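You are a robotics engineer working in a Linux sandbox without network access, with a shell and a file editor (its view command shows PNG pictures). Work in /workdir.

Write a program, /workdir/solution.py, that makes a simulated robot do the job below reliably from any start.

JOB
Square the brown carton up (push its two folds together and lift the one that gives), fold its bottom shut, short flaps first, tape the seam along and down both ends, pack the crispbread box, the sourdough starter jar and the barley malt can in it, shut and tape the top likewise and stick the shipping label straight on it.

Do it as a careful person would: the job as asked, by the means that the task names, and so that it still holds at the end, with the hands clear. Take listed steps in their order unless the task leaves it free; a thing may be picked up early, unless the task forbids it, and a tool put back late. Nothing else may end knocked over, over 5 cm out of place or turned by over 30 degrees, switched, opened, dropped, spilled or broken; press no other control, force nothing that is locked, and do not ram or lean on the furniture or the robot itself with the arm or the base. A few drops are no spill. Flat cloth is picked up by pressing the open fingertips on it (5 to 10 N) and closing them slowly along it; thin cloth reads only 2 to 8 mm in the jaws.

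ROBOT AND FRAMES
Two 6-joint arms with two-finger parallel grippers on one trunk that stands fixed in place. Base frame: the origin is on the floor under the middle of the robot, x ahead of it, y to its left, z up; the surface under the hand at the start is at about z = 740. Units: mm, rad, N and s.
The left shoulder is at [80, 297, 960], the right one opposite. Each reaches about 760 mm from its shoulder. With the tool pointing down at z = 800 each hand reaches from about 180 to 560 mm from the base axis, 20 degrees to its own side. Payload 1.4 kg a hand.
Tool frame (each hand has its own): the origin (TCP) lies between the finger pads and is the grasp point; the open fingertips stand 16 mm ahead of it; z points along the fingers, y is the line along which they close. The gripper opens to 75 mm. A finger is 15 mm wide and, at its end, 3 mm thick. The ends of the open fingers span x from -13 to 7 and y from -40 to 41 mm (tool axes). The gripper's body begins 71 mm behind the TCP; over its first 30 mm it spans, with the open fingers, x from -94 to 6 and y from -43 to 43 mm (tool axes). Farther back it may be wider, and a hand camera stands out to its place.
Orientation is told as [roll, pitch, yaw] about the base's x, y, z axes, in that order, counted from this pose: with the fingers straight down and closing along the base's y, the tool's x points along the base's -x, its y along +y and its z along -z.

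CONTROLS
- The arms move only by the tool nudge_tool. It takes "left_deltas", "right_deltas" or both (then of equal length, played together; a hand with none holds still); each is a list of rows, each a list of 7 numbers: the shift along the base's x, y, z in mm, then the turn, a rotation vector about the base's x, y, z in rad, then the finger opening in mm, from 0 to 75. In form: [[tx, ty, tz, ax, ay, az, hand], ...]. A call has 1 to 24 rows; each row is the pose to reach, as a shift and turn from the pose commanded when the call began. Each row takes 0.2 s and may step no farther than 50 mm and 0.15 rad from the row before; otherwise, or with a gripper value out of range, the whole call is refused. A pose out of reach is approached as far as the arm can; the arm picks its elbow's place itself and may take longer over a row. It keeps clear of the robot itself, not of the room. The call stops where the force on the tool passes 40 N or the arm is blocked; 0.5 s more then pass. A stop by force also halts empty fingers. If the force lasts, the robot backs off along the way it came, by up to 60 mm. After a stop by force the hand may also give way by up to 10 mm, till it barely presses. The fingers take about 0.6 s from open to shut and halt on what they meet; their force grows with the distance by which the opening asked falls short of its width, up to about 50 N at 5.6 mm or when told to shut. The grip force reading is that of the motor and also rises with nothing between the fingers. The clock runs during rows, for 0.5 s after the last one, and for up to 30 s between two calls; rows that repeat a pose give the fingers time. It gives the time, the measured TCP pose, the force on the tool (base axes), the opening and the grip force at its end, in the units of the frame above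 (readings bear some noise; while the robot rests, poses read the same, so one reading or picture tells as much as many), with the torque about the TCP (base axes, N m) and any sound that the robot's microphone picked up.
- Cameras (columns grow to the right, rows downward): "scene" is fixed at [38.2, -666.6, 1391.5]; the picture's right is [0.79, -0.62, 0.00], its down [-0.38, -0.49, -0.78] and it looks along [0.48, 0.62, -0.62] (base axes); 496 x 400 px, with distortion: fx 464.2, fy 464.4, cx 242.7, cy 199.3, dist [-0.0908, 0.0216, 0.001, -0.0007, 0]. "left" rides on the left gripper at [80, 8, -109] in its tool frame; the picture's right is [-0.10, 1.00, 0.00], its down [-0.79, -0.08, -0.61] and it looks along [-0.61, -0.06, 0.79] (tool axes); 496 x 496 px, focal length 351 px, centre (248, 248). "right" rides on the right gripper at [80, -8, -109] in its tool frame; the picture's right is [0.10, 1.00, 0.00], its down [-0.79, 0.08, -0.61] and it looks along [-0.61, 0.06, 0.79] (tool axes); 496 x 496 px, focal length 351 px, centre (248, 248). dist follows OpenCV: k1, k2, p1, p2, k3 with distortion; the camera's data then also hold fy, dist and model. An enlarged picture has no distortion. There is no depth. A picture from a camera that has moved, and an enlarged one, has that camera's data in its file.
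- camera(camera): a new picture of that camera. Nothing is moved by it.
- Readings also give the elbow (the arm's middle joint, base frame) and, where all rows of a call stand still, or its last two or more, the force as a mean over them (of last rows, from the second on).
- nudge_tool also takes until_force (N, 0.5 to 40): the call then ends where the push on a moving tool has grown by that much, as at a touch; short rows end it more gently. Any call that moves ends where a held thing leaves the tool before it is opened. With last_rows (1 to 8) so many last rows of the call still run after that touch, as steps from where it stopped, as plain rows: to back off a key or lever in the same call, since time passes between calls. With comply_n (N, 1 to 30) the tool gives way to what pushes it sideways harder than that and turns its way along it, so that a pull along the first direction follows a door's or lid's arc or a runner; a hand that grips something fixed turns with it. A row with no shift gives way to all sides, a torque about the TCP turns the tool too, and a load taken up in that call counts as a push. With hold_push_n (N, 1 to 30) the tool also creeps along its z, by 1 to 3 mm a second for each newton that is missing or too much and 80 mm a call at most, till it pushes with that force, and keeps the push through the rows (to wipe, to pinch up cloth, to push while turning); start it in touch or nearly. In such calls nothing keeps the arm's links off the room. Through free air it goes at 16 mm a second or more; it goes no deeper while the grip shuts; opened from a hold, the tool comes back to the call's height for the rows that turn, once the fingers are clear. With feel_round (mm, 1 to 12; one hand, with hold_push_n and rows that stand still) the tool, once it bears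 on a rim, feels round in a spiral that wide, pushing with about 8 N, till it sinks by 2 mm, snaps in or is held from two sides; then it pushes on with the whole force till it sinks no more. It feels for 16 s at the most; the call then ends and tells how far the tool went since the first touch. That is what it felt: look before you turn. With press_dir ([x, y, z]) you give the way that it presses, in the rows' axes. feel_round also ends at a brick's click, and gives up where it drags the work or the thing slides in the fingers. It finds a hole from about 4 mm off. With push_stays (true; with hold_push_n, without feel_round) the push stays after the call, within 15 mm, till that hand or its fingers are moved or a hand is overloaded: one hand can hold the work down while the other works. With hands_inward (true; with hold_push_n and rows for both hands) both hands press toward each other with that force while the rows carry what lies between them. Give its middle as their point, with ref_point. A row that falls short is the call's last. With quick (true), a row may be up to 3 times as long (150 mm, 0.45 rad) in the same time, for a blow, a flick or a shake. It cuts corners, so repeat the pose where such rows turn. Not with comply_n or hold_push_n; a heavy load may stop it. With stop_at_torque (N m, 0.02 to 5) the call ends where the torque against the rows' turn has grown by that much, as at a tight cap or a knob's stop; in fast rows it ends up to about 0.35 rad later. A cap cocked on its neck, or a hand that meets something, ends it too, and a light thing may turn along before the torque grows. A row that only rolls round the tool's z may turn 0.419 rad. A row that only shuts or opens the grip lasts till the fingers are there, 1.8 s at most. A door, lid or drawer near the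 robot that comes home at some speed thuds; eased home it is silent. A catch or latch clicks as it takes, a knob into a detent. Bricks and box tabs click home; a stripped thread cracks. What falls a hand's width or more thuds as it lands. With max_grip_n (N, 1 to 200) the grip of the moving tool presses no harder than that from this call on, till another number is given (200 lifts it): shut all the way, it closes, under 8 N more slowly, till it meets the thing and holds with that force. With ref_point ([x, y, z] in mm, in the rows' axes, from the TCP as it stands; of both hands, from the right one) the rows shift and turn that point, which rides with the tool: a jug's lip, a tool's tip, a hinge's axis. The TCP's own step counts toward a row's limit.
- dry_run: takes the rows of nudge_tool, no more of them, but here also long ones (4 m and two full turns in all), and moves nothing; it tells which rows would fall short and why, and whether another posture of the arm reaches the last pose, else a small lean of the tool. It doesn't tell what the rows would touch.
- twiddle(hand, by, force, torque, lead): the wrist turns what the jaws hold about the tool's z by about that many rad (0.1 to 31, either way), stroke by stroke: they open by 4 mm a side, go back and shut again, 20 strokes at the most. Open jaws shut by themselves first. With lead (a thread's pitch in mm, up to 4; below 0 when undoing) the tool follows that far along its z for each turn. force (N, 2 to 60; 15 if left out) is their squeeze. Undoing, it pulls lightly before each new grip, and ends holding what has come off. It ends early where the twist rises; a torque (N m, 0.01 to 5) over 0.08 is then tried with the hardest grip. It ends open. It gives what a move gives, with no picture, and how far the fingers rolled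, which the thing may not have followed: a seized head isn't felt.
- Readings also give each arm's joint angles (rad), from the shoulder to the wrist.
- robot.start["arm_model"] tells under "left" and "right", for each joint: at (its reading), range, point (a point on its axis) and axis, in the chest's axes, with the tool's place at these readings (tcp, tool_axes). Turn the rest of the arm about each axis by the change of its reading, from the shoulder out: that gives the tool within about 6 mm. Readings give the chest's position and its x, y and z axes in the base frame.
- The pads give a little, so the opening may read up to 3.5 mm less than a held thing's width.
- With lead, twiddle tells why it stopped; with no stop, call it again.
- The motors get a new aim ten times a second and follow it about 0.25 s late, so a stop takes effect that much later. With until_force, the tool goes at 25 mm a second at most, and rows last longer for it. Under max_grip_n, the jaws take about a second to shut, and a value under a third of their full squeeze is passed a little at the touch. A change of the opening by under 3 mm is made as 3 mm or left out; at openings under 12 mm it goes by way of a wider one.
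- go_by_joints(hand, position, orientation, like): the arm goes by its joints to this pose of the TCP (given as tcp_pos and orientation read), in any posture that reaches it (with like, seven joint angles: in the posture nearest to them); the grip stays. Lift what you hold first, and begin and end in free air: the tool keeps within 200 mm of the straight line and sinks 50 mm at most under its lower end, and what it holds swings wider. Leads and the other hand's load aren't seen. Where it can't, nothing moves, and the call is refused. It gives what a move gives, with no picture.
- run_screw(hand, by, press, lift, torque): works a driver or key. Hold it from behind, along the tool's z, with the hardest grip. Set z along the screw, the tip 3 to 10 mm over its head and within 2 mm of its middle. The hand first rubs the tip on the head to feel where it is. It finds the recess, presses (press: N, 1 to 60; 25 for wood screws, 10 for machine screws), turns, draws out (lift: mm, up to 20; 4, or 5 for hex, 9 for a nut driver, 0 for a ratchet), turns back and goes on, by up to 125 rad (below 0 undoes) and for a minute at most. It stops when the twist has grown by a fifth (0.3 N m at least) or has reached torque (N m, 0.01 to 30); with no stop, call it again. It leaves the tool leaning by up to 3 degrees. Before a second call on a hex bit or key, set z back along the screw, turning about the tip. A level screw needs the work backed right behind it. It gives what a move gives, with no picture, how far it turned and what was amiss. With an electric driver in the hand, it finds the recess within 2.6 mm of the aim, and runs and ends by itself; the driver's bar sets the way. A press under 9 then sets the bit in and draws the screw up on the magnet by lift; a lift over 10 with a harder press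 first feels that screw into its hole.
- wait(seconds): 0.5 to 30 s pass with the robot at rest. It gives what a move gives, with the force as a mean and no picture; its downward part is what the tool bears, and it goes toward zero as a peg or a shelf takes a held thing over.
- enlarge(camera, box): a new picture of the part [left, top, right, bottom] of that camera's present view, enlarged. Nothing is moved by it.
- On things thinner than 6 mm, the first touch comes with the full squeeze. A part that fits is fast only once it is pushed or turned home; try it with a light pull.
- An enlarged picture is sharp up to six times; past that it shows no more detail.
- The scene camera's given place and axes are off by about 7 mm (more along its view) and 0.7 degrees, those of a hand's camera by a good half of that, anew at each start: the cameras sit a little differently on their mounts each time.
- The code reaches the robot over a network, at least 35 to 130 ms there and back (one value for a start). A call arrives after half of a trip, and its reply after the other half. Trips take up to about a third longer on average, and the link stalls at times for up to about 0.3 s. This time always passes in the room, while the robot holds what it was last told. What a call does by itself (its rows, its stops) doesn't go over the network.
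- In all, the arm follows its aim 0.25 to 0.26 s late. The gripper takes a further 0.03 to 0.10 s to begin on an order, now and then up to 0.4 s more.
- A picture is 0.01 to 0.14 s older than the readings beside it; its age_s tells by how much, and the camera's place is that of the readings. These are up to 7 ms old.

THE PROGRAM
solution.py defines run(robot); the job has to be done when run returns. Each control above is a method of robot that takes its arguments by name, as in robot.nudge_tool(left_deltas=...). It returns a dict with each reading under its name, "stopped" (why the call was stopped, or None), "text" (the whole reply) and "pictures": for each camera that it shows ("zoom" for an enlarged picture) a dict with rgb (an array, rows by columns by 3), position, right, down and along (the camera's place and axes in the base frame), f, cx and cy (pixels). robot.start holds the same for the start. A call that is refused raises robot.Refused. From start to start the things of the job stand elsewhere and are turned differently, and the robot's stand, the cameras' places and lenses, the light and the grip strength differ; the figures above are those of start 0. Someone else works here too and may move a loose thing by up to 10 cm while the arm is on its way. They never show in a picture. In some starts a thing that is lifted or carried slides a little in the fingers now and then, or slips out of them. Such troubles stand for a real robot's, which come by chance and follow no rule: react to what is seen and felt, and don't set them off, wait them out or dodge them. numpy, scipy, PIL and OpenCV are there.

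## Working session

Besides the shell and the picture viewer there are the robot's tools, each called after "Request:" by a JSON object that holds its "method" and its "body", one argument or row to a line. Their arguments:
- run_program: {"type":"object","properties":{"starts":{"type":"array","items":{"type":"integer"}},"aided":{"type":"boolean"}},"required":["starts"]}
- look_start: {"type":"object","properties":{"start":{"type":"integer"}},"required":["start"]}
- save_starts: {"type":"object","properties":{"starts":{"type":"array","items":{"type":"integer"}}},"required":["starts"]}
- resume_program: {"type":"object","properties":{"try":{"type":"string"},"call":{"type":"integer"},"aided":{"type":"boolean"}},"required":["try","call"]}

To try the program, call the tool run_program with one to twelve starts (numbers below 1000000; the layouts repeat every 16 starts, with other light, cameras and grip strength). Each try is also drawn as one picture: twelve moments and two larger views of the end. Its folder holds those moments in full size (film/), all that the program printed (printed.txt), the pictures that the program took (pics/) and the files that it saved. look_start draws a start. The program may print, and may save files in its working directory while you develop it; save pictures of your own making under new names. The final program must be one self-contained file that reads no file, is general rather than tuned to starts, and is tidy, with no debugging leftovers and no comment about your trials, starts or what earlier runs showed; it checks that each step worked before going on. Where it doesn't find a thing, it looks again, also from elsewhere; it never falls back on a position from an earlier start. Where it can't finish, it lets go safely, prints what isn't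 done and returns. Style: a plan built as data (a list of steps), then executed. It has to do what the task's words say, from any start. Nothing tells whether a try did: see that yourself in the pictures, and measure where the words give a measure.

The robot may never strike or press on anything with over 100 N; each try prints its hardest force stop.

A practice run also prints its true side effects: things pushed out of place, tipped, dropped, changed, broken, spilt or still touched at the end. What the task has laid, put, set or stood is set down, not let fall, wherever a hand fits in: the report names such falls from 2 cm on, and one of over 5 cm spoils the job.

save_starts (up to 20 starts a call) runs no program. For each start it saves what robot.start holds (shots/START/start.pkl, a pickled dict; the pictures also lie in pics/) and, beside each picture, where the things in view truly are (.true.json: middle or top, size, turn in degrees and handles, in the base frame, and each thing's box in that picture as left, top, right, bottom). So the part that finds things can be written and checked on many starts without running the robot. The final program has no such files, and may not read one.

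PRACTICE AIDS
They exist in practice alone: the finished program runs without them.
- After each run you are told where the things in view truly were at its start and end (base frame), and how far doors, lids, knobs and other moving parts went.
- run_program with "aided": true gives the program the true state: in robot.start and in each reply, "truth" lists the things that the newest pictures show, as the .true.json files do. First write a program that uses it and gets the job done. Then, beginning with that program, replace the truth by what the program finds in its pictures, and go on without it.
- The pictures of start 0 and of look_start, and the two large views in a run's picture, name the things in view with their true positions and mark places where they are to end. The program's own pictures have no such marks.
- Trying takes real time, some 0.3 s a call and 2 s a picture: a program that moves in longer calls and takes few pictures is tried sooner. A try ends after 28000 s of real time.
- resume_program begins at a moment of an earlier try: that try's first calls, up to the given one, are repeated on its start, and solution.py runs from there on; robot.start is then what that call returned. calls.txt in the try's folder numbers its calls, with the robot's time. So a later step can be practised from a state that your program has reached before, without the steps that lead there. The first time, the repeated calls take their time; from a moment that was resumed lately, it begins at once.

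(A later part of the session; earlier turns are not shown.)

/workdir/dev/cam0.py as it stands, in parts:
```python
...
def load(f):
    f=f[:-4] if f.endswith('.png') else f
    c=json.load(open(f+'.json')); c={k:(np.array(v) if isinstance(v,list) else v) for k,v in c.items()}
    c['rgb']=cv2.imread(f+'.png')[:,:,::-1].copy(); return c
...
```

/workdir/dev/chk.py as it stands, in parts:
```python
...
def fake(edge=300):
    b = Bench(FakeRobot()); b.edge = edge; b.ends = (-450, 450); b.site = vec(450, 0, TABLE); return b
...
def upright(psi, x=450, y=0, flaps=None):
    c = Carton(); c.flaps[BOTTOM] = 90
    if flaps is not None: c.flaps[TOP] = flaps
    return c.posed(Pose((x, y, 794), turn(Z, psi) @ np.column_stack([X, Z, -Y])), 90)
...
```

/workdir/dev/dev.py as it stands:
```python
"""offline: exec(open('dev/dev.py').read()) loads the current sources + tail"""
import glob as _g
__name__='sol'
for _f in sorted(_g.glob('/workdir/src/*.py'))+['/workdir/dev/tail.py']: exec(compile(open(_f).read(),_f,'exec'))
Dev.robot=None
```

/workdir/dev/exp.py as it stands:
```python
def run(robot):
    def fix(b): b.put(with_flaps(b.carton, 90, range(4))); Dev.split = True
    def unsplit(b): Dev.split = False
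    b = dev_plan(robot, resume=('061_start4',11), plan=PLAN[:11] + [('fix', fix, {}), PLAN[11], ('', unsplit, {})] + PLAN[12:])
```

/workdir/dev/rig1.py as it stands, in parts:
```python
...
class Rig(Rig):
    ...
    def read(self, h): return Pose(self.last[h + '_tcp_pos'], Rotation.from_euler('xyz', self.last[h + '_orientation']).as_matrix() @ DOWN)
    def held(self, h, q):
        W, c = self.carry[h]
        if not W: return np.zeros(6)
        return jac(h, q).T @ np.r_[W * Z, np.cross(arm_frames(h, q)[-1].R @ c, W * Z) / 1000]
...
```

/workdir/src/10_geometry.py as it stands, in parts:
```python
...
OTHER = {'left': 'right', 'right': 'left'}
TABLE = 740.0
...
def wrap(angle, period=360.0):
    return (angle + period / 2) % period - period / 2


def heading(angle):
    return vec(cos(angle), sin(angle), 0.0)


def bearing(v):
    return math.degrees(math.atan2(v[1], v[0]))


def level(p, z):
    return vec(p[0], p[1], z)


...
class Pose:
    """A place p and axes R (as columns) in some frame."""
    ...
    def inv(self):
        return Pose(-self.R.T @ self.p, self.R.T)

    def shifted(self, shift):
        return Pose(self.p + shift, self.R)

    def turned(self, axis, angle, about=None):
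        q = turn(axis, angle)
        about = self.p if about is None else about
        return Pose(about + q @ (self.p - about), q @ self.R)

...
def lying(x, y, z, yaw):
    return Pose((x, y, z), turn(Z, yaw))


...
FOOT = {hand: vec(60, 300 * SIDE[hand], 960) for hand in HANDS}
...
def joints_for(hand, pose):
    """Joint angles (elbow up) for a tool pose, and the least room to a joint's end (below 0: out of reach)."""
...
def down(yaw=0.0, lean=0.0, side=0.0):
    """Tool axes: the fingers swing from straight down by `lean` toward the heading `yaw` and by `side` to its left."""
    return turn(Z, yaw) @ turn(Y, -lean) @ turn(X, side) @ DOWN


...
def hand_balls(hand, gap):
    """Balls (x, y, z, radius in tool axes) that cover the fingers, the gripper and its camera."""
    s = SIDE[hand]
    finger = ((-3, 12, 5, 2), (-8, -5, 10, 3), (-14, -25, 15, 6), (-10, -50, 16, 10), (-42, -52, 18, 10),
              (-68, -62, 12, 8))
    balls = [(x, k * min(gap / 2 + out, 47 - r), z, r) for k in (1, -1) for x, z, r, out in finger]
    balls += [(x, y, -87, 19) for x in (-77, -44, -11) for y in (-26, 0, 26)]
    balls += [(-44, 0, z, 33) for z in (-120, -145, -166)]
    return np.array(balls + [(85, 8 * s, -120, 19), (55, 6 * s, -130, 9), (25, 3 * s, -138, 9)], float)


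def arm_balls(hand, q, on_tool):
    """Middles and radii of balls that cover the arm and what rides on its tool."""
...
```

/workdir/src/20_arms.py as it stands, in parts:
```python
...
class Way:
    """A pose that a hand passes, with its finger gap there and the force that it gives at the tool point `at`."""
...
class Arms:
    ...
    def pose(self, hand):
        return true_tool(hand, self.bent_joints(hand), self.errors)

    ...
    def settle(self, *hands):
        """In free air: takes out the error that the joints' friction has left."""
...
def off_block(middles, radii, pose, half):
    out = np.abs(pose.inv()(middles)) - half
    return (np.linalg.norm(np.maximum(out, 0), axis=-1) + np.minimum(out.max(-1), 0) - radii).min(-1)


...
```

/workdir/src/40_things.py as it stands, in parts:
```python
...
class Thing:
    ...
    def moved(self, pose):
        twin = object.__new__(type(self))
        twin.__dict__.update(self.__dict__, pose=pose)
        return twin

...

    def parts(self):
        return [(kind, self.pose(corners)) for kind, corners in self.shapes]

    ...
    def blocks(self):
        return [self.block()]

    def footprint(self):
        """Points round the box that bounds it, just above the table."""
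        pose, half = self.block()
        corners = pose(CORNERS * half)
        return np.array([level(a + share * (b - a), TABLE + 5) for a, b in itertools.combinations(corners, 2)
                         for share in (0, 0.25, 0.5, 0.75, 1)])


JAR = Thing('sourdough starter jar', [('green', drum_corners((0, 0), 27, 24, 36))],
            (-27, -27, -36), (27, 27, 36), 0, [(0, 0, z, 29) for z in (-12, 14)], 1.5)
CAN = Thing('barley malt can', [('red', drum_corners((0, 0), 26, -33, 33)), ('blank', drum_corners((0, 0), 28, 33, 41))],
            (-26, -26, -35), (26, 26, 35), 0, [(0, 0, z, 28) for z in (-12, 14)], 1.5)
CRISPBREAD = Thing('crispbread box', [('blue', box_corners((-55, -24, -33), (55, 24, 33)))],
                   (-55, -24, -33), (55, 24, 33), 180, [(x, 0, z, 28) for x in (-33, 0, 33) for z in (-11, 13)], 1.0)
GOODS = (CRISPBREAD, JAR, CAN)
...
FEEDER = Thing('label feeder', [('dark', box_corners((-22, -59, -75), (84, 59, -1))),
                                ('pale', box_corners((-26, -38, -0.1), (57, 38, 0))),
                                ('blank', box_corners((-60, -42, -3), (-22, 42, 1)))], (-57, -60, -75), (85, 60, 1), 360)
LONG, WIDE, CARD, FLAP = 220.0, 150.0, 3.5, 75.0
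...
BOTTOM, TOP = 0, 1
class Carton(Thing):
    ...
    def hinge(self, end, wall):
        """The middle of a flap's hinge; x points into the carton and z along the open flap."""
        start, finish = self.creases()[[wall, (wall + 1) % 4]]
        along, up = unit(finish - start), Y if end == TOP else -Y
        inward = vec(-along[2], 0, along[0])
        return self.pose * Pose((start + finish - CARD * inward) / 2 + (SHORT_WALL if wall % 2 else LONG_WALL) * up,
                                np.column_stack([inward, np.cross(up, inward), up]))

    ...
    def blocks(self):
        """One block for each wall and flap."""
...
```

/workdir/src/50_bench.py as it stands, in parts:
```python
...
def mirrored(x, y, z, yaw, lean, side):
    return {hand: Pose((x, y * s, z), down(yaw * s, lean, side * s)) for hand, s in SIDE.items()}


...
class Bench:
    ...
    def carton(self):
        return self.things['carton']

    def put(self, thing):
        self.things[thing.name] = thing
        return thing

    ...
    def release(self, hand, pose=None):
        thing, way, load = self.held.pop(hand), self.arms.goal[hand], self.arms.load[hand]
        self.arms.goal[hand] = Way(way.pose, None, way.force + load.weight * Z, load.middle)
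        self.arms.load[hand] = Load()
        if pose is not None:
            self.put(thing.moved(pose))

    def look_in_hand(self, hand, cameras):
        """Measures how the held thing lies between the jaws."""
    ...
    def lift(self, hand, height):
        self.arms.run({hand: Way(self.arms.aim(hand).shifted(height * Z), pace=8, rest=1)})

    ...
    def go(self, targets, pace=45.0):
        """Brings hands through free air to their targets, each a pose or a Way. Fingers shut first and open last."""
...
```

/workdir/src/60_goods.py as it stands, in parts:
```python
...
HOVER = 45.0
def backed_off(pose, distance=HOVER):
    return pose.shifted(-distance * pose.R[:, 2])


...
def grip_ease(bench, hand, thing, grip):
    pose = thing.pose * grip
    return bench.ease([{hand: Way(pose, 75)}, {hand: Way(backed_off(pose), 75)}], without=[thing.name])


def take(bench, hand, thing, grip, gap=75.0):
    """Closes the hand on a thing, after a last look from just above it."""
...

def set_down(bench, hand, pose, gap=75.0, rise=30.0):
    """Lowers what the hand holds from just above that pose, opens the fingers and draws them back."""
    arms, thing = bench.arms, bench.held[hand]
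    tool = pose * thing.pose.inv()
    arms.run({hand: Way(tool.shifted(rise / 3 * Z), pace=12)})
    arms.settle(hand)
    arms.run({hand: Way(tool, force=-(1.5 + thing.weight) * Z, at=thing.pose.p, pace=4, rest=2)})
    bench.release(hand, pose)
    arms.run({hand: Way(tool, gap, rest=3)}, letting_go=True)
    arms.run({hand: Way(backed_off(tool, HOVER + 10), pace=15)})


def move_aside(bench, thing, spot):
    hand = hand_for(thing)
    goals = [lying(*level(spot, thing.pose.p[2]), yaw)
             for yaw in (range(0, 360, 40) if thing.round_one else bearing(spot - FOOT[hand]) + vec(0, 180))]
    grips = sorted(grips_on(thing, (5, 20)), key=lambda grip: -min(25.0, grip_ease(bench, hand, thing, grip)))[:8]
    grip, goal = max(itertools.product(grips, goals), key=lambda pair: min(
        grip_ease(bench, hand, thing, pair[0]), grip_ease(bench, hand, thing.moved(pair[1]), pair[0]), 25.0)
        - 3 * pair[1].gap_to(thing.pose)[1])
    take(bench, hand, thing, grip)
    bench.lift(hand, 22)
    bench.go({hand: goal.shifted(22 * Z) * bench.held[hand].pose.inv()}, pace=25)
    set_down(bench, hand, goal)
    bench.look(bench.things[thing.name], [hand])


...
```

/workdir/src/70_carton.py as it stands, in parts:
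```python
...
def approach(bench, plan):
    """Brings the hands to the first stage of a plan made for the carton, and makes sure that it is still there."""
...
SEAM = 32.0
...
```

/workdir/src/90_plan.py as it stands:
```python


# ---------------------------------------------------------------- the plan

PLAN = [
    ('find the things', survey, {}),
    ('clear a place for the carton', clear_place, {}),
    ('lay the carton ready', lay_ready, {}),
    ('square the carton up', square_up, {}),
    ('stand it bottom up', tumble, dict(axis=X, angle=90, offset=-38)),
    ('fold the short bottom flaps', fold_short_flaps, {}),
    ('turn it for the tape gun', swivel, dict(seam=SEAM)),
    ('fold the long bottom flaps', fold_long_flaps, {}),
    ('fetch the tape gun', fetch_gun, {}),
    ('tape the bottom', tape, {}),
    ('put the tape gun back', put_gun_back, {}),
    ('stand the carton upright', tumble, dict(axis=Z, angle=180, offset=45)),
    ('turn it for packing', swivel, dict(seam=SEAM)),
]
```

```bash
cd /workdir; cat dev/hull.py; ls runs/05[5-9]_start4/pics | head -80 | tr '\n' ' '; python3 - <<'E'
import json,glob
for s in range(16):
    d={}
    for f in glob.glob(f'/workdir/shots/{s}/pics/*.true.json'):
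        t=json.load(open(f))
        for x in (t if isinstance(t,list) else t.get('things',t)):
            if 'centre' in x and 'goal' not in x['name']: d[x['name']]=x
    print(s,*[f"{k.split()[0] if k[0]!='r' else 'gun'}{[int(v) for v in d[k]['centre'][:2]]}y{d[k].get('yaw'):.0f}" for k in ('crispbread box','sourdough starter jar','barley malt can','red tape gun','shipping label') if k in d])
E
```

```text
from rig1 import *
def hand_balls(hand, gap=0):
    s=SIDE[hand]; b=[]
    for sg in (1,-1):
        for x,z,r,t in ((-3,12,5,2),(-8,-5,10,3),(-14,-25,15,6),(-10,-50,16,10),(-42,-52,18,10),(-68,-62,12,8)): b.append((x,sg*(gap/2+t),z,r))
    b+=[(x,y,-87,19) for x in (-77,-44,-11) for y in (-26,0,26)]
    b+=[(-44,0,z,33) for z in (-120,-145,-166)]+[(85,8*s,-120,19),(55,6*s,-130,9),(25,3*s,-138,9)]
    return np.array(b,float)
def balls(hand,pose,gap=0):
    q=joints_for(hand,pose)[0]; sh,el,wr,ce,T=arm_frames(hand,q); b=hand_balls(hand,gap)
    out=[np.c_[T(b[:,:3]),b[:,3]]]
    ax=(T.R@DOWN@turn(Z,-SIDE[hand]*q[5]))@X
    out.append([[*(ce+ax*d),33] for d in (40,68)])
    out.append([[*(a+(c-a)*t),r] for a,c,r in ((sh,el,48),(el,wr,42)) for t in np.linspace(0,1,8)]); out.append([[*(wr+(ce-wr)*t),40] for t in (0,.5)]+[[60,300*SIDE[hand],910,55]])
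    return np.vstack(out)
GUN=np.array([(u,-18,0,17) for u in (-140,-115,-90,-65,-40)]+[(36+25*math.cos(t),10+25*math.sin(t),0,33) for t in np.arange(0,6.28,1.05)]+[(100,-30,0,32),(135,-42,0,27),(-10,-15,-15,22)],float)
def gun_balls(P): return np.c_[P(GUN[:,:3]),GUN[:,3]]
def apart(A,B): return (np.linalg.norm(A[:,None,:3]-B[None,:,:3],axis=2)-A[:,None,3]-B[None,:,3]).min()
def off_box(A,P,half):
    d=np.abs(P.inv()(A[:,:3]))-half; return (np.linalg.norm(np.maximum(d,0),axis=1)+np.minimum(d.max(1),0)-A[:,3]).min()
def off_body(A): return off_box(A[:-1][A[:-1,2]!=960] ,Pose((30,0,800)),vec(100,370,105))
runs/055_start4/pics: 170_zoom.json 170_zoom.png 174_right.json 174_right.png 175_zoom.json 175_zoom.png 180_right.json 180_right.png 187_left.json 187_left.png 188_right.json 188_right.png 195_left.json 195_left.png 196_right.json 196_right.png 200_left.json 200_left.png 201_right.json 201_right.png 209_left.json 209_left.png 210_right.json 210_right.png 216_right.json 216_right.png 225_right.json 225_right.png 226_zoom.json 226_zoom.png  runs/056_start4/pics: 197_right.json 197_right.png 202_right.json 202_right.png 203_zoom.json 203_zoom.png 204_right.json 204_right.png 252_right.json 252_right.png 253_zoom.json 253_zoom.png  runs/057_start4/pics: 198_right.json 198_right.png 203_right.json 203_right.png 204_zoom.json 204_zoom.png 205_right.json 205_right.png 225_zoom.json 225_zoom.png 236_zoom.json 236_zoom.png 262_zoom.json 262_zoom.png 264_right.json 264_right.png  runs/058_start4/pics: 238_zoom.json 238_zoom.png 243_zoom.json 243_zoom.png 268_zoom.json 268_zoom.png 270_right.json 270_right.png  runs/059_start4/pics: 198_right.json 198_right.png 201_right.json 201_right.png 202_zoom.json 0 crispbread[314, 205]y-85 sourdough[312, -244]y-141 barley[451, -431]y-88 shipping[594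, 367]y-102
1 crispbread[357, 364]y-40 sourdough[366, -210]y36 barley[324, -418]y-119 shipping[573, 384]y-74
2 crispbread[320, 155]y-69 sourdough[389, -239]y128 barley[314, -437]y-77 shipping[560, 319]y-61
3 crispbread[525, 353]y63 sourdough[387, -283]y-125 barley[420, -404]y-34 shipping[682, 290]y-84
4 crispbread[374, 374]y-178 sourdough[333, -216]y-179 barley[304, -420]y76 shipping[520, 345]y-90
5 crispbread[372, 318]y81 sourdough[368, -205]y147 barley[381, -303]y63 shipping[495, 415]y-67
6 crispbread[521, 134]y13 sourdough[394, -393]y-170 barley[493, -347]y-90 shipping[527, 293]y-90
7 crispbread[383, 222]y-56 sourdough[379, -444]y-20 barley[421, -314]y77 shipping[620, 209]y-93
8 crispbread[342, 338]y-52 sourdough[450, -228]y-179 barley[320, -235]y-104 shipping[503, 473]y-58
9 crispbread[437, 249]y18 sourdough[375, -225]y55 barley[377, -396]y-156 shipping[570, 345]y-90
10 crispbread[433, 345]y110 sourdough[494, -192]y125 barley[506, -285]y-123 shipping[620, 385]y-89
11 crispbread[379, 398]y-132 sourdough[426, -380]y-8 barley[475, -271]y-49 shipping[526, 392]y-113
12 crispbread[448, 308]y-41 sourdough[349, -284]y-136 barley[321, -429]y161 shipping[580, 315]y-95
13 crispbread[329, 316]y159 sourdough[301, -286]y-79 barley[341, -203]y-29 shipping[489, 364]y-119
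14 crispbread[396, 181]y-168 sourdough[423, -490]y-91 barley[426, -266]y50 gun[675, -354]y4 shipping[610, 327]y-98
15 crispbread[445, 465]y142 sourdough[436, -206]y-59 barley[430, -399]y-1 shipping[552, 446]y-100
```

```bash
cd /workdir; rm -f tmp/a.png; python3 - <<'E'
import cv2, numpy as np
ims=[cv2.imread(f'/workdir/runs/055_start4/pics/{n}.png') for n in ('187_left','188_right','195_left','196_right')]
cv2.imwrite('/workdir/tmp/a.png',np.hstack(ims[:3]))
E
```

```text
(no output)
```

View /workdir/tmp/a.png

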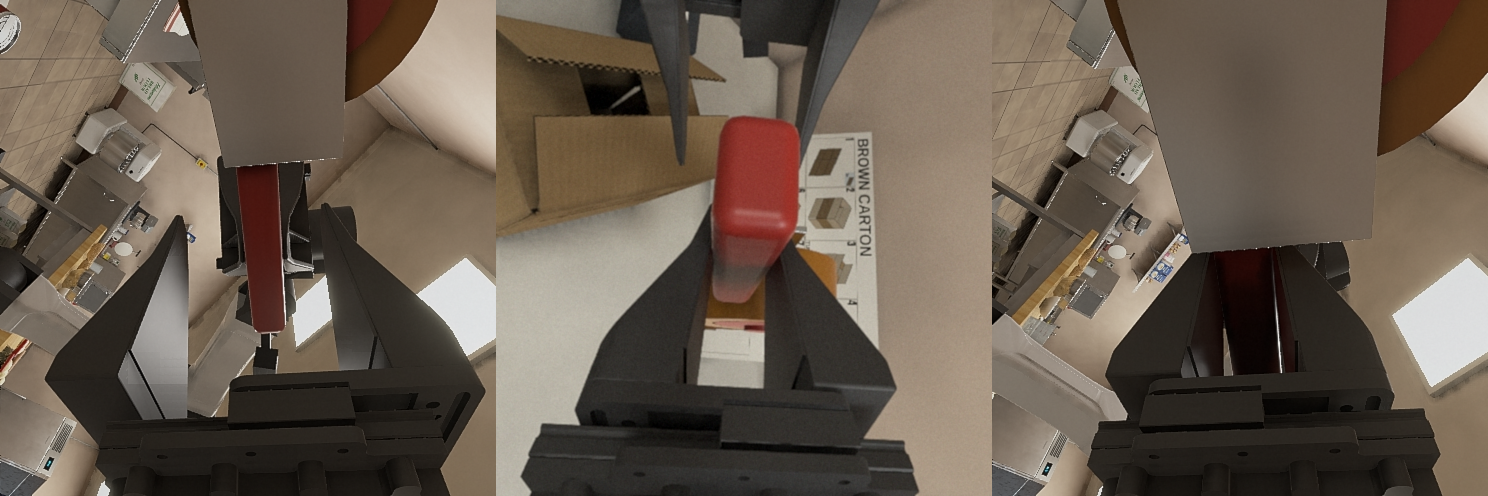

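```bash
cd /workdir; python3 - <<'E'
import re
p='/workdir/src/10_geometry.py'; s=open(p).read()
old=s[s.index("    finger = ((-3, 12, 5, 2)"):s.index("    balls += [(x, y, -87, 19)")]
new="""    finger = ((-3, 12, 5, 0), (-8, -5, 10, -1), (-12, -25, 15, -2), (-6, -56, 14, 7), (-42, -52, 18, 2), (-68, -62, 12, 9))
    balls = [(x, k * (gap / 2 + out), z, r) for k in (1, -1) for x, z, r, out in finger]
"""
open(p,'w').write(s.replace(old,new))
E
dev/build >/dev/null; cat > tmp/pk.py <<'E'
exec(open('/workdir/dev/chk.py').read())
b=fake()
def frame(c, psi):
    # origin: middle of far wall's inner face at floor; x toward robot(d), y = n
    return lying(*(level(c.pose.p,748)+110*heading(psi)), psi+180)
def evalu(hand,c,F,good,d,n,grid,gap,depth=18,others=(),shift=0):
    top=2*good.high[2]; p=F((d,n,top-depth)); S=None
    for up,back in ((0,0),(45,0),(90,0),(140,0),(185,0)):
        poses=[Pose(p+up*Z,down(F.yaw+180+y,l)) for y,l in grid]
        qr=[joints_for(hand,x) for x in poses]; q=np.array([a for a,_ in qr]); room=np.array([r for _,r in qr])
        on=hand_balls(hand,gap); m,r=arm_balls(hand,q,on)
        m[:,:len(on)]=np.array([x(on[:,:3]) for x in poses])
        box=np.min([off_block(m,r,*k) for k in c.blocks()],0)
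        env=np.min([off_block(m,r,*k) for k in b.blocks(['carton'])],0)
        s=np.column_stack([room,box,env]); S=s if S is None else np.minimum(S,s)
    return S
if __name__!='x':
  for psi,x,y in ((32,450,34),(0,455,0),(32,450,-20)):
    c=upright(psi,x,y); F=frame(c,psi); print('psi',psi,x,y)
    grid=[(y,l) for y in range(-180,180,15) for l in (-15,0,10,20,30,40,50)]
    for d in (32,45,60,85,110):
        out=[]
        for n in (-45,-30,0,30,45):
            S=evalu('right',c,F,JAR,d,n,grid,62); v=np.where((S[:,0]>0.05)&(S[:,2]>10),S[:,1],-99); i=np.argmax(v)
            out.append('%4.0f %-10s'%(v[i],grid[i]))
        print(' R d',d,*out)
    grid=[(y,l) for y in (-90,0,90,180) for l in (-15,-7,0,10,20,30,40,50)]
    for d in (32,45,60,85,110):
        out=[]
        for n in (-45,-30,-15,0,15,30,45):
            S=evalu('left',c,F,CRISPBREAD,d,n,grid,56); v=np.where((S[:,0]>0.05)&(S[:,2]>10),S[:,1],-99); i=np.argmax(v)
            out.append('%4.0f %-10s'%(v[i],grid[i]))
        print(' L d',d,*out)
E
time python3 tmp/pk.py
```

```text
psi 32 450 34
 R d 32   -8 (45, 50)      0 (30, 50)     16 (0, 50)       0 (-30, 50)   -13 (-30, 50) 
 R d 45   -8 (45, 50)      0 (30, 50)     14 (0, 40)       0 (-30, 50)    -8 (-45, 50) 
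 R d 60   -8 (45, 50)      0 (30, 50)      6 (15, 40)      0 (-30, 50)    -8 (-45, 50) 
 R d 85   -8 (45, 50)     -6 (60, 40)      0 (60, 40)     -9 (-45, 40)    -8 (-45, 50) 
 R d 110   -7 (75, 50)     -6 (15, 50)      0 (60, 40)     -5 (-15, 50)   -13 (-30, 50) 
 L d 32  -16 (-90, 20)    -4 (0, 50)      11 (0, 50)      16 (0, 50)       9 (0, 50)      -4 (0, 50)     -16 (-90, 40) 
 L d 45   -8 (-90, 20)    -4 (-90, 20)    11 (0, 40)      14 (0, 40)      11 (0, 40)      -4 (0, 50)      -7 (-90, 40) 
 L d 60   -8 (-90, 20)     7 (-90, 20)     7 (0, 30)       7 (0, 30)       2 (-90, 40)    -5 (-90, 30)    -7 (-90, 40) 
 L d 85    7 (-90, 10)     7 (-90, 20)     8 (180, -15)    3 (-90, 30)     2 (-90, 40)    -5 (-90, 30)    -7 (-90, 40) 
 L d 110    7 (-90, 10)     7 (-90, 20)     3 (-90, 30)     3 (-90, 30)     2 (-90, 40)    -5 (-90, 30)    -7 (-90, 40) 
psi 0 455 0
 R d 32   -8 (45, 50)      0 (30, 50)     16 (0, 50)       0 (-30, 50)   -13 (-30, 50) 
 R d 45   -7 (75, 50)      0 (30, 50)     14 (0, 40)       0 (-30, 50)   -13 (-30, 50) 
 R d 60   -7 (75, 50)      0 (30, 50)     11 (15, 30)      0 (-30, 50)   -13 (-30, 50) 
 R d 85   -7 (75, 50)     -6 (60, 40)      1 (75, 30)     -8 (90, 30)    -14 (90, 50)  
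 R d 110   -6 (105, 50)    -6 (15, 50)      3 (90, 30)      1 (75, 20)     -7 (150, -15)
 L d 32  -16 (-90, 50)    -4 (0, 40)      11 (0, 50)      16 (0, 50)      11 (0, 50)      -4 (0, 50)     -18 (0, 50)   
 L d 45  -14 (-90, 50)    -4 (0, 30)      11 (0, 40)      14 (0, 40)      11 (0, 40)      -4 (0, 40)     -18 (0, 50)   
 L d 60  -14 (-90, 50)    -4 (0, 30)       7 (0, 30)      -1 (0, 40)      -1 (0, 40)      -4 (0, 40)     -11 (-90, 50) 
 L d 85  -14 (-90, 50)   -10 (-90, 30)     3 (-90, 30)   -10 (-90, 40)     2 (-90, 40)   -10 (-90, 40)    -7 (-90, 40) 
 L d 110   -8 (-90, 20)    -7 (0, 40)       3 (-90, 30)     3 (-90, 30)     2 (-90, 40)    -5 (-90, 30)    -7 (-90, 40) 
psi 32 450 -20
 R d 32   -8 (45, 50)      0 (30, 50)     16 (0, 50)       0 (-30, 50)    -8 (-45, 50) 
 R d 45   -8 (45, 50)      0 (30, 50)     14 (0, 40)       0 (-30, 50)    -8 (-45, 50) 
 R d 60   -8 (45, 50)      0 (30, 50)     11 (15, 30)      0 (-30, 50)    -8 (-45, 50) 
 R d 85   -7 (75, 50)     -6 (60, 40)      0 (-60, 40)    -8 (-60, 50)    -8 (-45, 50) 
 R d 110   -7 (75, 50)     -6 (15, 50)      0 (-60, 40)    -5 (-15, 50)     4 (120, -15)
 L d 32  -16 (-90, 20)    -4 (0, 50)      11 (0, 50)       9 (0, 50)     -16 (-90, 40)   -16 (-90, 40)   -16 (-90, 40) 
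 L d 45   -8 (-90, 20)    -4 (0, 50)      11 (0, 40)       7 (0, 50)      -4 (-90, 40)   -10 (-90, 40)    -7 (-90, 40) 
 L d 60   -8 (-90, 20)     7 (-90, 20)     3 (-90, 30)     3 (-90, 30)     2 (-90, 40)   -10 (-90, 40)    -7 (-90, 40) 
 L d 85   -8 (-90, 20)     7 (-90, 20)     3 (-90, 30)     3 (-90, 30)     2 (-90, 40)    -5 (-90, 30)    -7 (-90, 40) 
 L d 110   -8 (-90, 20)     7 (-90, 20)     3 (-90, 30)     3 (-90, 30)     2 (-90, 40)    -5 (-90, 30)    -7 (-90, 40) 
real	0m16.367s
user	0m16.284s
sys	0m0.116s
```

```bash
cd /workdir; cat > tmp/pk2.py <<'E'
exec(open('/workdir/dev/chk.py').read())
b=fake()
c=upright(32,450,34)
F=lying(*level(c.pose.p,748),32)   # x away, y left, origin floor middle
def cyl(m,r,p,R,h):
    a=np.hypot(*(m[:,:2]-p[:2]).T)-R; z=m[:,2]-(p[2]+h)
    return (np.hypot(np.maximum(a,0),np.maximum(z,0))+np.minimum(np.maximum(a,z),0)-r).min()
fin=np.array([(x,t,z) for z in (16,8,0,-8,-16,-24,-34,-46,-62) for x in np.linspace(6-17-0.45*(16-z),6,3) for t in (3+0.23*(16-z),)])
def pts(gap): return np.vstack([(fin+gap/2*Y)*(1,s,1) for s in (1,-1)])
def tool(good,x,y,yaw,lean,tilt,depth,shift=0):
    half=good.high[1]; G=(F*lying(x,y,good.high[2],yaw)).turned(F.R[:,0],tilt,F((x,y-np.sign(tilt)*half,0)))
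    return G*Pose((shift,0,good.high[2]-depth),down(0,lean))
def ev(hand,T,gap,others=(),ups=(0,25,50,80,110,145,185),entry=np.zeros(3)):
    out=[]
    for up in ups:
        P=T.shifted(up*Z+F.R@entry*min(1,up/60)); q,room=joints_for(hand,P); on=hand_balls(hand,gap); m,r=arm_balls(hand,q,on); m[:len(on)]=P(on[:,:3])
        walls=[min(off_block(m,r,*k) for k in c.blocks()[3*w:3*w+3:2]) for w in range(4)]
        f=P(pts(gap)); g=min([cyl(np.vstack([f,m[12:]]),np.r_[np.zeros(len(f)),r[12:]],F((x,y,0)),R,h) for x,y,R,h in others]+[99])
        out.append([room*100,*walls,g,min(off_block(m,r,*k) for k in b.blocks(['carton']))])
    return np.min(out,0)
print('cols room, walls', [ (w, (F.R.T@-c.hinge(TOP,w).R[:,0]).round().tolist()) for w in range(4)], 'goods env')
for y,tilt in ((20,0),(30,6),(38,10),(42,13)):
  for lean in (30,35,40,45):
    print('jar',y,tilt,lean,ev('right',tool(JAR,78,y,0,lean,tilt,16),64).round())
J=(78,40,27,72)
for x,y,tilt in ((52,-18,0),(52,-28,-6),(58,-33,-9),(64,-36,-10),(76,-38,-12)):
  for lean in (25,30,35,40):
    print('can',x,y,tilt,lean,ev('right',tool(CAN,x,y,0,lean,tilt,16),62,[J]).round())
K=(58,-30,26,70)
for shift in (-25,-35,-42):
  for y in (0,10):
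    for lean in (10,15,20,25):
        print('crisp',shift,y,lean,ev('left',tool(CRISPBREAD,-2,y,-90,lean,0,16,shift),58,[J,K]).round())
E
time python3 tmp/pk2.py
```

```text
cols room, walls [(0, [-0.0, 1.0, 0.0]), (1, [1.0, -0.0, 0.0]), (2, [0.0, -1.0, 0.0]), (3, [-1.0, 0.0, 0.0])] goods env
jar 20 0 30 [-48.   2. -10.  42.  35.  99.  60.]
jar 20 0 35 [-30.   2.  -0.  42.  31.  99.  61.]
jar 20 0 40 [ 0.  2.  8. 42. 27. 99. 62.]
jar 20 0 45 [44.  2. 16. 42. 24. 99. 63.]
jar 30 6 30 [-46.   4. -10.  37.  35.  99.  59.]
jar 30 6 35 [-29.   3.  -0.  37.  31.  99.  60.]
jar 30 6 40 [ 9.  3.  8. 37. 27. 99. 61.]
jar 30 6 45 [47.  3. 16. 37. 24. 99. 62.]
jar 38 10 30 [-44.   4. -10.  35.  35.  99.  59.]
jar 38 10 35 [-27.   3.  -0.  35.  31.  99.  59.]
jar 38 10 40 [14.  3.  8. 35. 27. 99. 60.]
jar 38 10 45 [49.  2. 16. 35. 24. 99. 61.]
jar 42 13 30 [-42.   6. -10.  32.  35.  99.  58.]
jar 42 13 35 [-26.   5.  -0.  32.  31.  99.  59.]
jar 42 13 40 [19.  5.  8. 31. 27. 99. 59.]
jar 42 13 45 [51.  4. 16. 31. 24. 99. 60.]
can 52 -18 0 25 [-41.  41.   6.   5.  15.  -5.  57.]
can 52 -18 0 30 [-24.  41.  16.   5.   9.  -4.  58.]
can 52 -18 0 35 [23. 41. 26.  5.  5. -4. 59.]
can 52 -18 0 40 [54. 41. 34.  5.  1. -3. 60.]
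can 52 -28 -6 25 [-43.  37.   6.   7.  15.  -3.  57.]
can 52 -28 -6 30 [-27.  36.  16.   6.   9.  -2.  57.]
can 52 -28 -6 35 [16. 36. 26.  6.  5. -1. 58.]
can 52 -28 -6 40 [51. 36. 34.  6.  1. -1. 59.]
can 58 -33 -9 25 [-49.  34.  -0.   8.  21.  -4.  56.]
can 58 -33 -9 30 [-32.  34.  10.   7.  15.  -3.  57.]
can 58 -33 -9 35 [-10.  34.  20.   7.  11.  -2.  58.]
can 58 -33 -9 40 [43. 33. 28.  7.  7. -1. 58.]
can 64 -36 -10 25 [-53.  35.  -6.   7.  27.  -2.  56.]
can 64 -36 -10 30 [-36.  35.   4.   6.  21.  -3.  57.]
can 64 -36 -10 35 [-19.  34.  14.   6.  17.  -2.  57.]
can 64 -36 -10 40 [35. 34. 22.  5. 13. -1. 58.]
can 76 -38 -12 25 [-63.  33. -18.   9.  39.  -4.  55.]
can 76 -38 -12 30 [-45.  32.  -8.   8.  33.  -4.  56.]
can 76 -38 -12 35 [-28.  31.   2.   8.  29.  -4.  57.]
can 76 -38 -12 40 [14. 31. 10.  7. 25. -4. 58.]
crisp -25 0 10 [ 1.  2. 62. 20. 58. 12. 52.]
crisp -25 0 15 [20.  0. 62. 29. 58. 12. 52.]
crisp -25 0 20 [35.  8. 62. 38. 58. 12. 53.]
crisp -25 0 25 [50.  4. 62. 48. 58. 12. 53.]
crisp -25 10 10 [ 7.  3. 62. 30. 58. 12. 52.]
crisp -25 10 15 [23.  9. 62. 39. 58. 12. 52.]
crisp -25 10 20 [38.  2. 62. 48. 58. 13. 53.]
crisp -25 10 25 [51. -6. 62. 58. 58. 13. 53.]
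crisp -35 0 10 [ 7.  3. 62. 30. 58. 12. 52.]
crisp -35 0 15 [23.  9. 62. 39. 58. 12. 52.]
crisp -35 0 20 [38.  2. 62. 48. 58. 13. 53.]
crisp -35 0 25 [51. -6. 62. 58. 58. 13. 53.]
crisp -35 10 10 [11.  7. 62. 40. 58. 12. 52.]
crisp -35 10 15 [26. -1. 62. 49. 58. 13. 52.]
crisp -35 10 20 [40. -8. 62. 58. 58. 13. 53.]
crisp -35 10 25 [ 53. -16.  62.  68.  58.  13.  53.]
crisp -42 0 10 [10.  8. 62. 37. 58. 13. 52.]
crisp -42 0 15 [25.  2. 62. 46. 58. 13. 52.]
crisp -42 0 20 [39. -5. 62. 55. 58. 13. 53.]
crisp -42 0 25 [ 52. -13.  62.  65.  58.  13.  53.]
crisp -42 10 10 [13. -0. 62. 47. 58. 13. 52.]
crisp -42 10 15 [28. -8. 62. 56. 58. 13. 52.]
crisp -42 10 20 [ 41. -15.  62.  65.  58.  14.  53.]
crisp -42 10 25 [ 53. -19.  62.  75.  58.  14.  53.]
real	0m1.917s
user	0m1.815s
sys	0m0.116s
```

```bash
cd /workdir; python3 - <<'E'
p='/workdir/src/40_things.py'; s=open(p).read()
s=s.replace('''    def parts(self):
        return [('card', corners)''','''    def floor(self):
        """The middle of the floor inside; x points along the long walls away from the robot."""
        return lying(*level(self.pose.p, TABLE + 2 * CARD + 1), wrap(self.pose.yaw, 180))

    def parts(self):
        return [('card', corners)''')
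open(p,'w').write(s)
p='/workdir/src/60_goods.py'; s=open(p).read()
old=s[s.index("def set_down"):s.index("def move_aside")]
new='''def set_down(bench, hand, pose, gap=75.0, away=None):
    """Lowers what the hand holds from just above that pose, opens the fingers and draws them away."""
    arms, thing = bench.arms, bench.held[hand]
    tool = pose * thing.pose.inv()
    arms.run({hand: Way(tool.shifted(8 * Z), pace=12)})
    arms.settle(hand)
    arms.run({hand: Way(tool, force=-(1.5 + thing.weight) * Z, at=thing.pose.p, pace=4, rest=2)})
    bench.release(hand, pose)
    arms.run({hand: Way(tool, gap, rest=3)}, letting_go=True)
    arms.run({hand: Way(backed_off(tool, HOVER + 10) if away is None else tool.shifted(away), pace=12)})


'''
s=s.replace(old,new); open(p,'w').write(s)
open('/workdir/src/85_pack.py','w').write('''

# ---------------------------------------------------------------- packing

ASIDE = mirrored(270, 280, 1000, -50, 15, 0)
OVER_FLAPS = 190.0


def best_taken(bench, hand, thing, grip):
    """Of the turns that leave the thing looking the same, the one that suits the grip best."""
    twins = [thing.moved(thing.pose.turned(Z, angle)) for angle in range(0, 360, thing.period or 15)]
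    return max(twins, key=lambda twin: min(30.0, grip_ease(bench, hand, twin, grip))
               - 0.02 * abs(wrap(twin.pose.yaw - bearing(twin.pose.p - FOOT[hand]))))


def pack(bench, good, hand, lean, entry, place, shift=0.0, tilt=0.0):
    """Lowers a good between the flaps at `entry` (x, y, yaw on the carton's floor) and brings it to `place` (x, y).

    Tilted, it gets nearer to a long wall than the fingers could bring it upright.
    """
    arms, other = bench.arms, OTHER[hand]
    grip = Pose((shift, 0, good.high[2] - 16), down(0, lean))
    bench.go({other: Way(ASIDE[other], 75)})
    take(bench, hand, best_taken(bench, hand, bench.things[good.name], grip), grip)
    bench.lift(hand, 30)
    bench.look_in_hand(hand, [hand])

    def over(carton, height, pace=20):
        pose = carton.floor() * lying(*entry[:2], height - good.low[2], entry[2])
        return {hand: Way(pose * bench.held[hand].pose.inv(), pace=pace)}

    approach(bench, lambda carton: [{**over(carton, OVER_FLAPS), other: Way(ASIDE[other])}])
    floor = bench.carton.floor()
    arms.run(over(bench.carton, OVER_FLAPS - 8))
    arms.settle(hand)
    arms.run(over(bench.carton, 10))
    goal = floor * lying(*place, -good.low[2], entry[2])
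    edge = floor((place[0], place[1] - np.sign(tilt) * good.high[1], 0))
    set_down(bench, hand, goal.turned(floor.R[:, 0], tilt, edge), good.width + 8, 60 * Z)
    bench.packed[good.name] = bench.things.pop(good.name).moved(bench.carton.pose.inv() * goal)
    arms.run({hand: Way((floor * lying(*entry[:2], 110 - good.low[2], entry[2])) * grip, pace=20)},
             {hand: Way((floor * lying(*entry[:2], 160 - good.low[2], entry[2])) * grip, pace=20)})
''')
p='/workdir/src/90_plan.py'; s=open(p).read()
s=s.replace("""    ('turn it for packing', swivel, dict(seam=SEAM)),
""","""    ('turn it for packing', swivel, dict(seam=SEAM)),
    ('pack the jar', pack, dict(good=JAR, hand='right', lean=42, entry=(72, 5, 0), place=(79, 43), tilt=12)),
    ('pack the can', pack, dict(good=CAN, hand='right', lean=36, entry=(56, -19, 0), place=(54, -19))),
    ('pack the crispbread', pack, dict(good=CRISPBREAD, hand='left', lean=16, shift=-33, entry=(-18, 0, -90), place=(-4, 0))),
""")
open(p,'w').write(s)
E
dev/build >/dev/null; cat > tmp/pk3.py <<'E'
exec(open('/workdir/dev/chk.py').read())
import json
def layout(s):
    d={}
    for f in glob.glob(f'/workdir/shots/{s}/pics/*.true.json'):
        t=json.load(open(f))
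        for x in (t if isinstance(t,list) else t.get('things',t)):
            if 'centre' in x and 'goal' not in x['name']: d[x['name']]=x
    return d
def bench_for(s):
    d=layout(s); b=fake()
    for g in GOODS: b.put(g.moved(lying(*d[g.name]['centre'],d[g.name]['yaw'])))
    l=d['shipping label']; b.put(FEEDER.moved(lying(*l['centre'],l['yaw']+90)))
    b.gun_home=lying(650,-380,769,0)
    ys=np.concatenate([t.footprint()[:,1] for t in b.things.values()]); b.ends=(min(ys.min(),-440),ys.max()); b.edge=min(t.footprint()[:,0].min() for t in b.things.values())-30
    b.put(upright(32,450,34)); return b
if 1:
  for s in range(16):
    b=bench_for(s); out=[]
    for name,f,k in PLAN[-3:]:
        g=k['good']; grip=Pose((k.get('shift',0),0,g.high[2]-16),down(0,k['lean'])); t=best_taken(b,k['hand'],b.things[g.name],grip)
        out.append('%s %s yaw %4.0f ease %3.0f'%(g.name[:5],t.pose.p[:2].astype(int),t.pose.yaw,grip_ease(b,k['hand'],t,grip))); b.things.pop(g.name)
    print(s,*out,sep=' | ')
E
time python3 tmp/pk3.py
```

```text
0 | sourd [ 312 -244] yaw   54 ease  41 | barle [ 451 -431] yaw  -13 ease  51 | crisp [314 205] yaw  -85 ease  44
1 | sourd [ 366 -210] yaw   36 ease  49 | barle [ 324 -418] yaw    1 ease  40 | crisp [357 364] yaw  -40 ease  44
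2 | sourd [ 389 -239] yaw    8 ease  39 | barle [ 314 -437] yaw   -2 ease  50 | crisp [320 155] yaw  -69 ease  44
3 | sourd [ 387 -283] yaw   10 ease  38 | barle [ 420 -404] yaw  -19 ease  51 | crisp [525 353] yaw   63 ease  44
4 | sourd [ 333 -216] yaw   46 ease  39 | barle [ 304 -420] yaw    1 ease  42 | crisp [374 374] yaw    2 ease  39
5 | sourd [ 368 -205] yaw  -33 ease  24 | barle [ 381 -303] yaw    3 ease  37 | crisp [372 318] yaw   81 ease  44
6 | sourd [ 394 -393] yaw  -20 ease  46 | barle [ 493 -347] yaw    0 ease  51 | crisp [521 134] yaw   13 ease -18
7 | sourd [ 379 -444] yaw  -20 ease  39 | barle [ 421 -314] yaw    2 ease  51 | crisp [383 222] yaw  -56 ease  13
8 | sourd [ 450 -228] yaw   46 ease  40 | barle [ 320 -235] yaw   46 ease  32 | crisp [342 338] yaw  -52 ease  44
9 | sourd [ 375 -225] yaw   25 ease  42 | barle [ 377 -396] yaw  -21 ease  40 | crisp [437 249] yaw   18 ease  44
10 | sourd [ 494 -192] yaw   65 ease  23 | barle [ 506 -285] yaw   -3 ease  51 | crisp [433 345] yaw  -70 ease  39
11 | sourd [ 426 -380] yaw   -8 ease  43 | barle [ 475 -271] yaw   11 ease  51 | crisp [379 398] yaw   48 ease  41
12 | sourd [ 349 -284] yaw   44 ease  37 | barle [ 321 -429] yaw   -4 ease  36 | crisp [448 308] yaw  -41 ease  44
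13 | sourd [ 301 -286] yaw   56 ease  48 | barle [ 341 -203] yaw   46 ease  51 | crisp [329 316] yaw  -21 ease  13
14 | sourd [ 423 -490] yaw  -31 ease  54 | barle [ 426 -266] yaw    5 ease  51 | crisp [396 181] yaw   12 ease  14
15 | sourd [ 436 -206] yaw   16 ease  54 | barle [ 430 -399] yaw  -16 ease  51 | crisp [445 465] yaw  -38 ease  35
real	0m2.358s
user	0m2.316s
sys	0m0.085s
```

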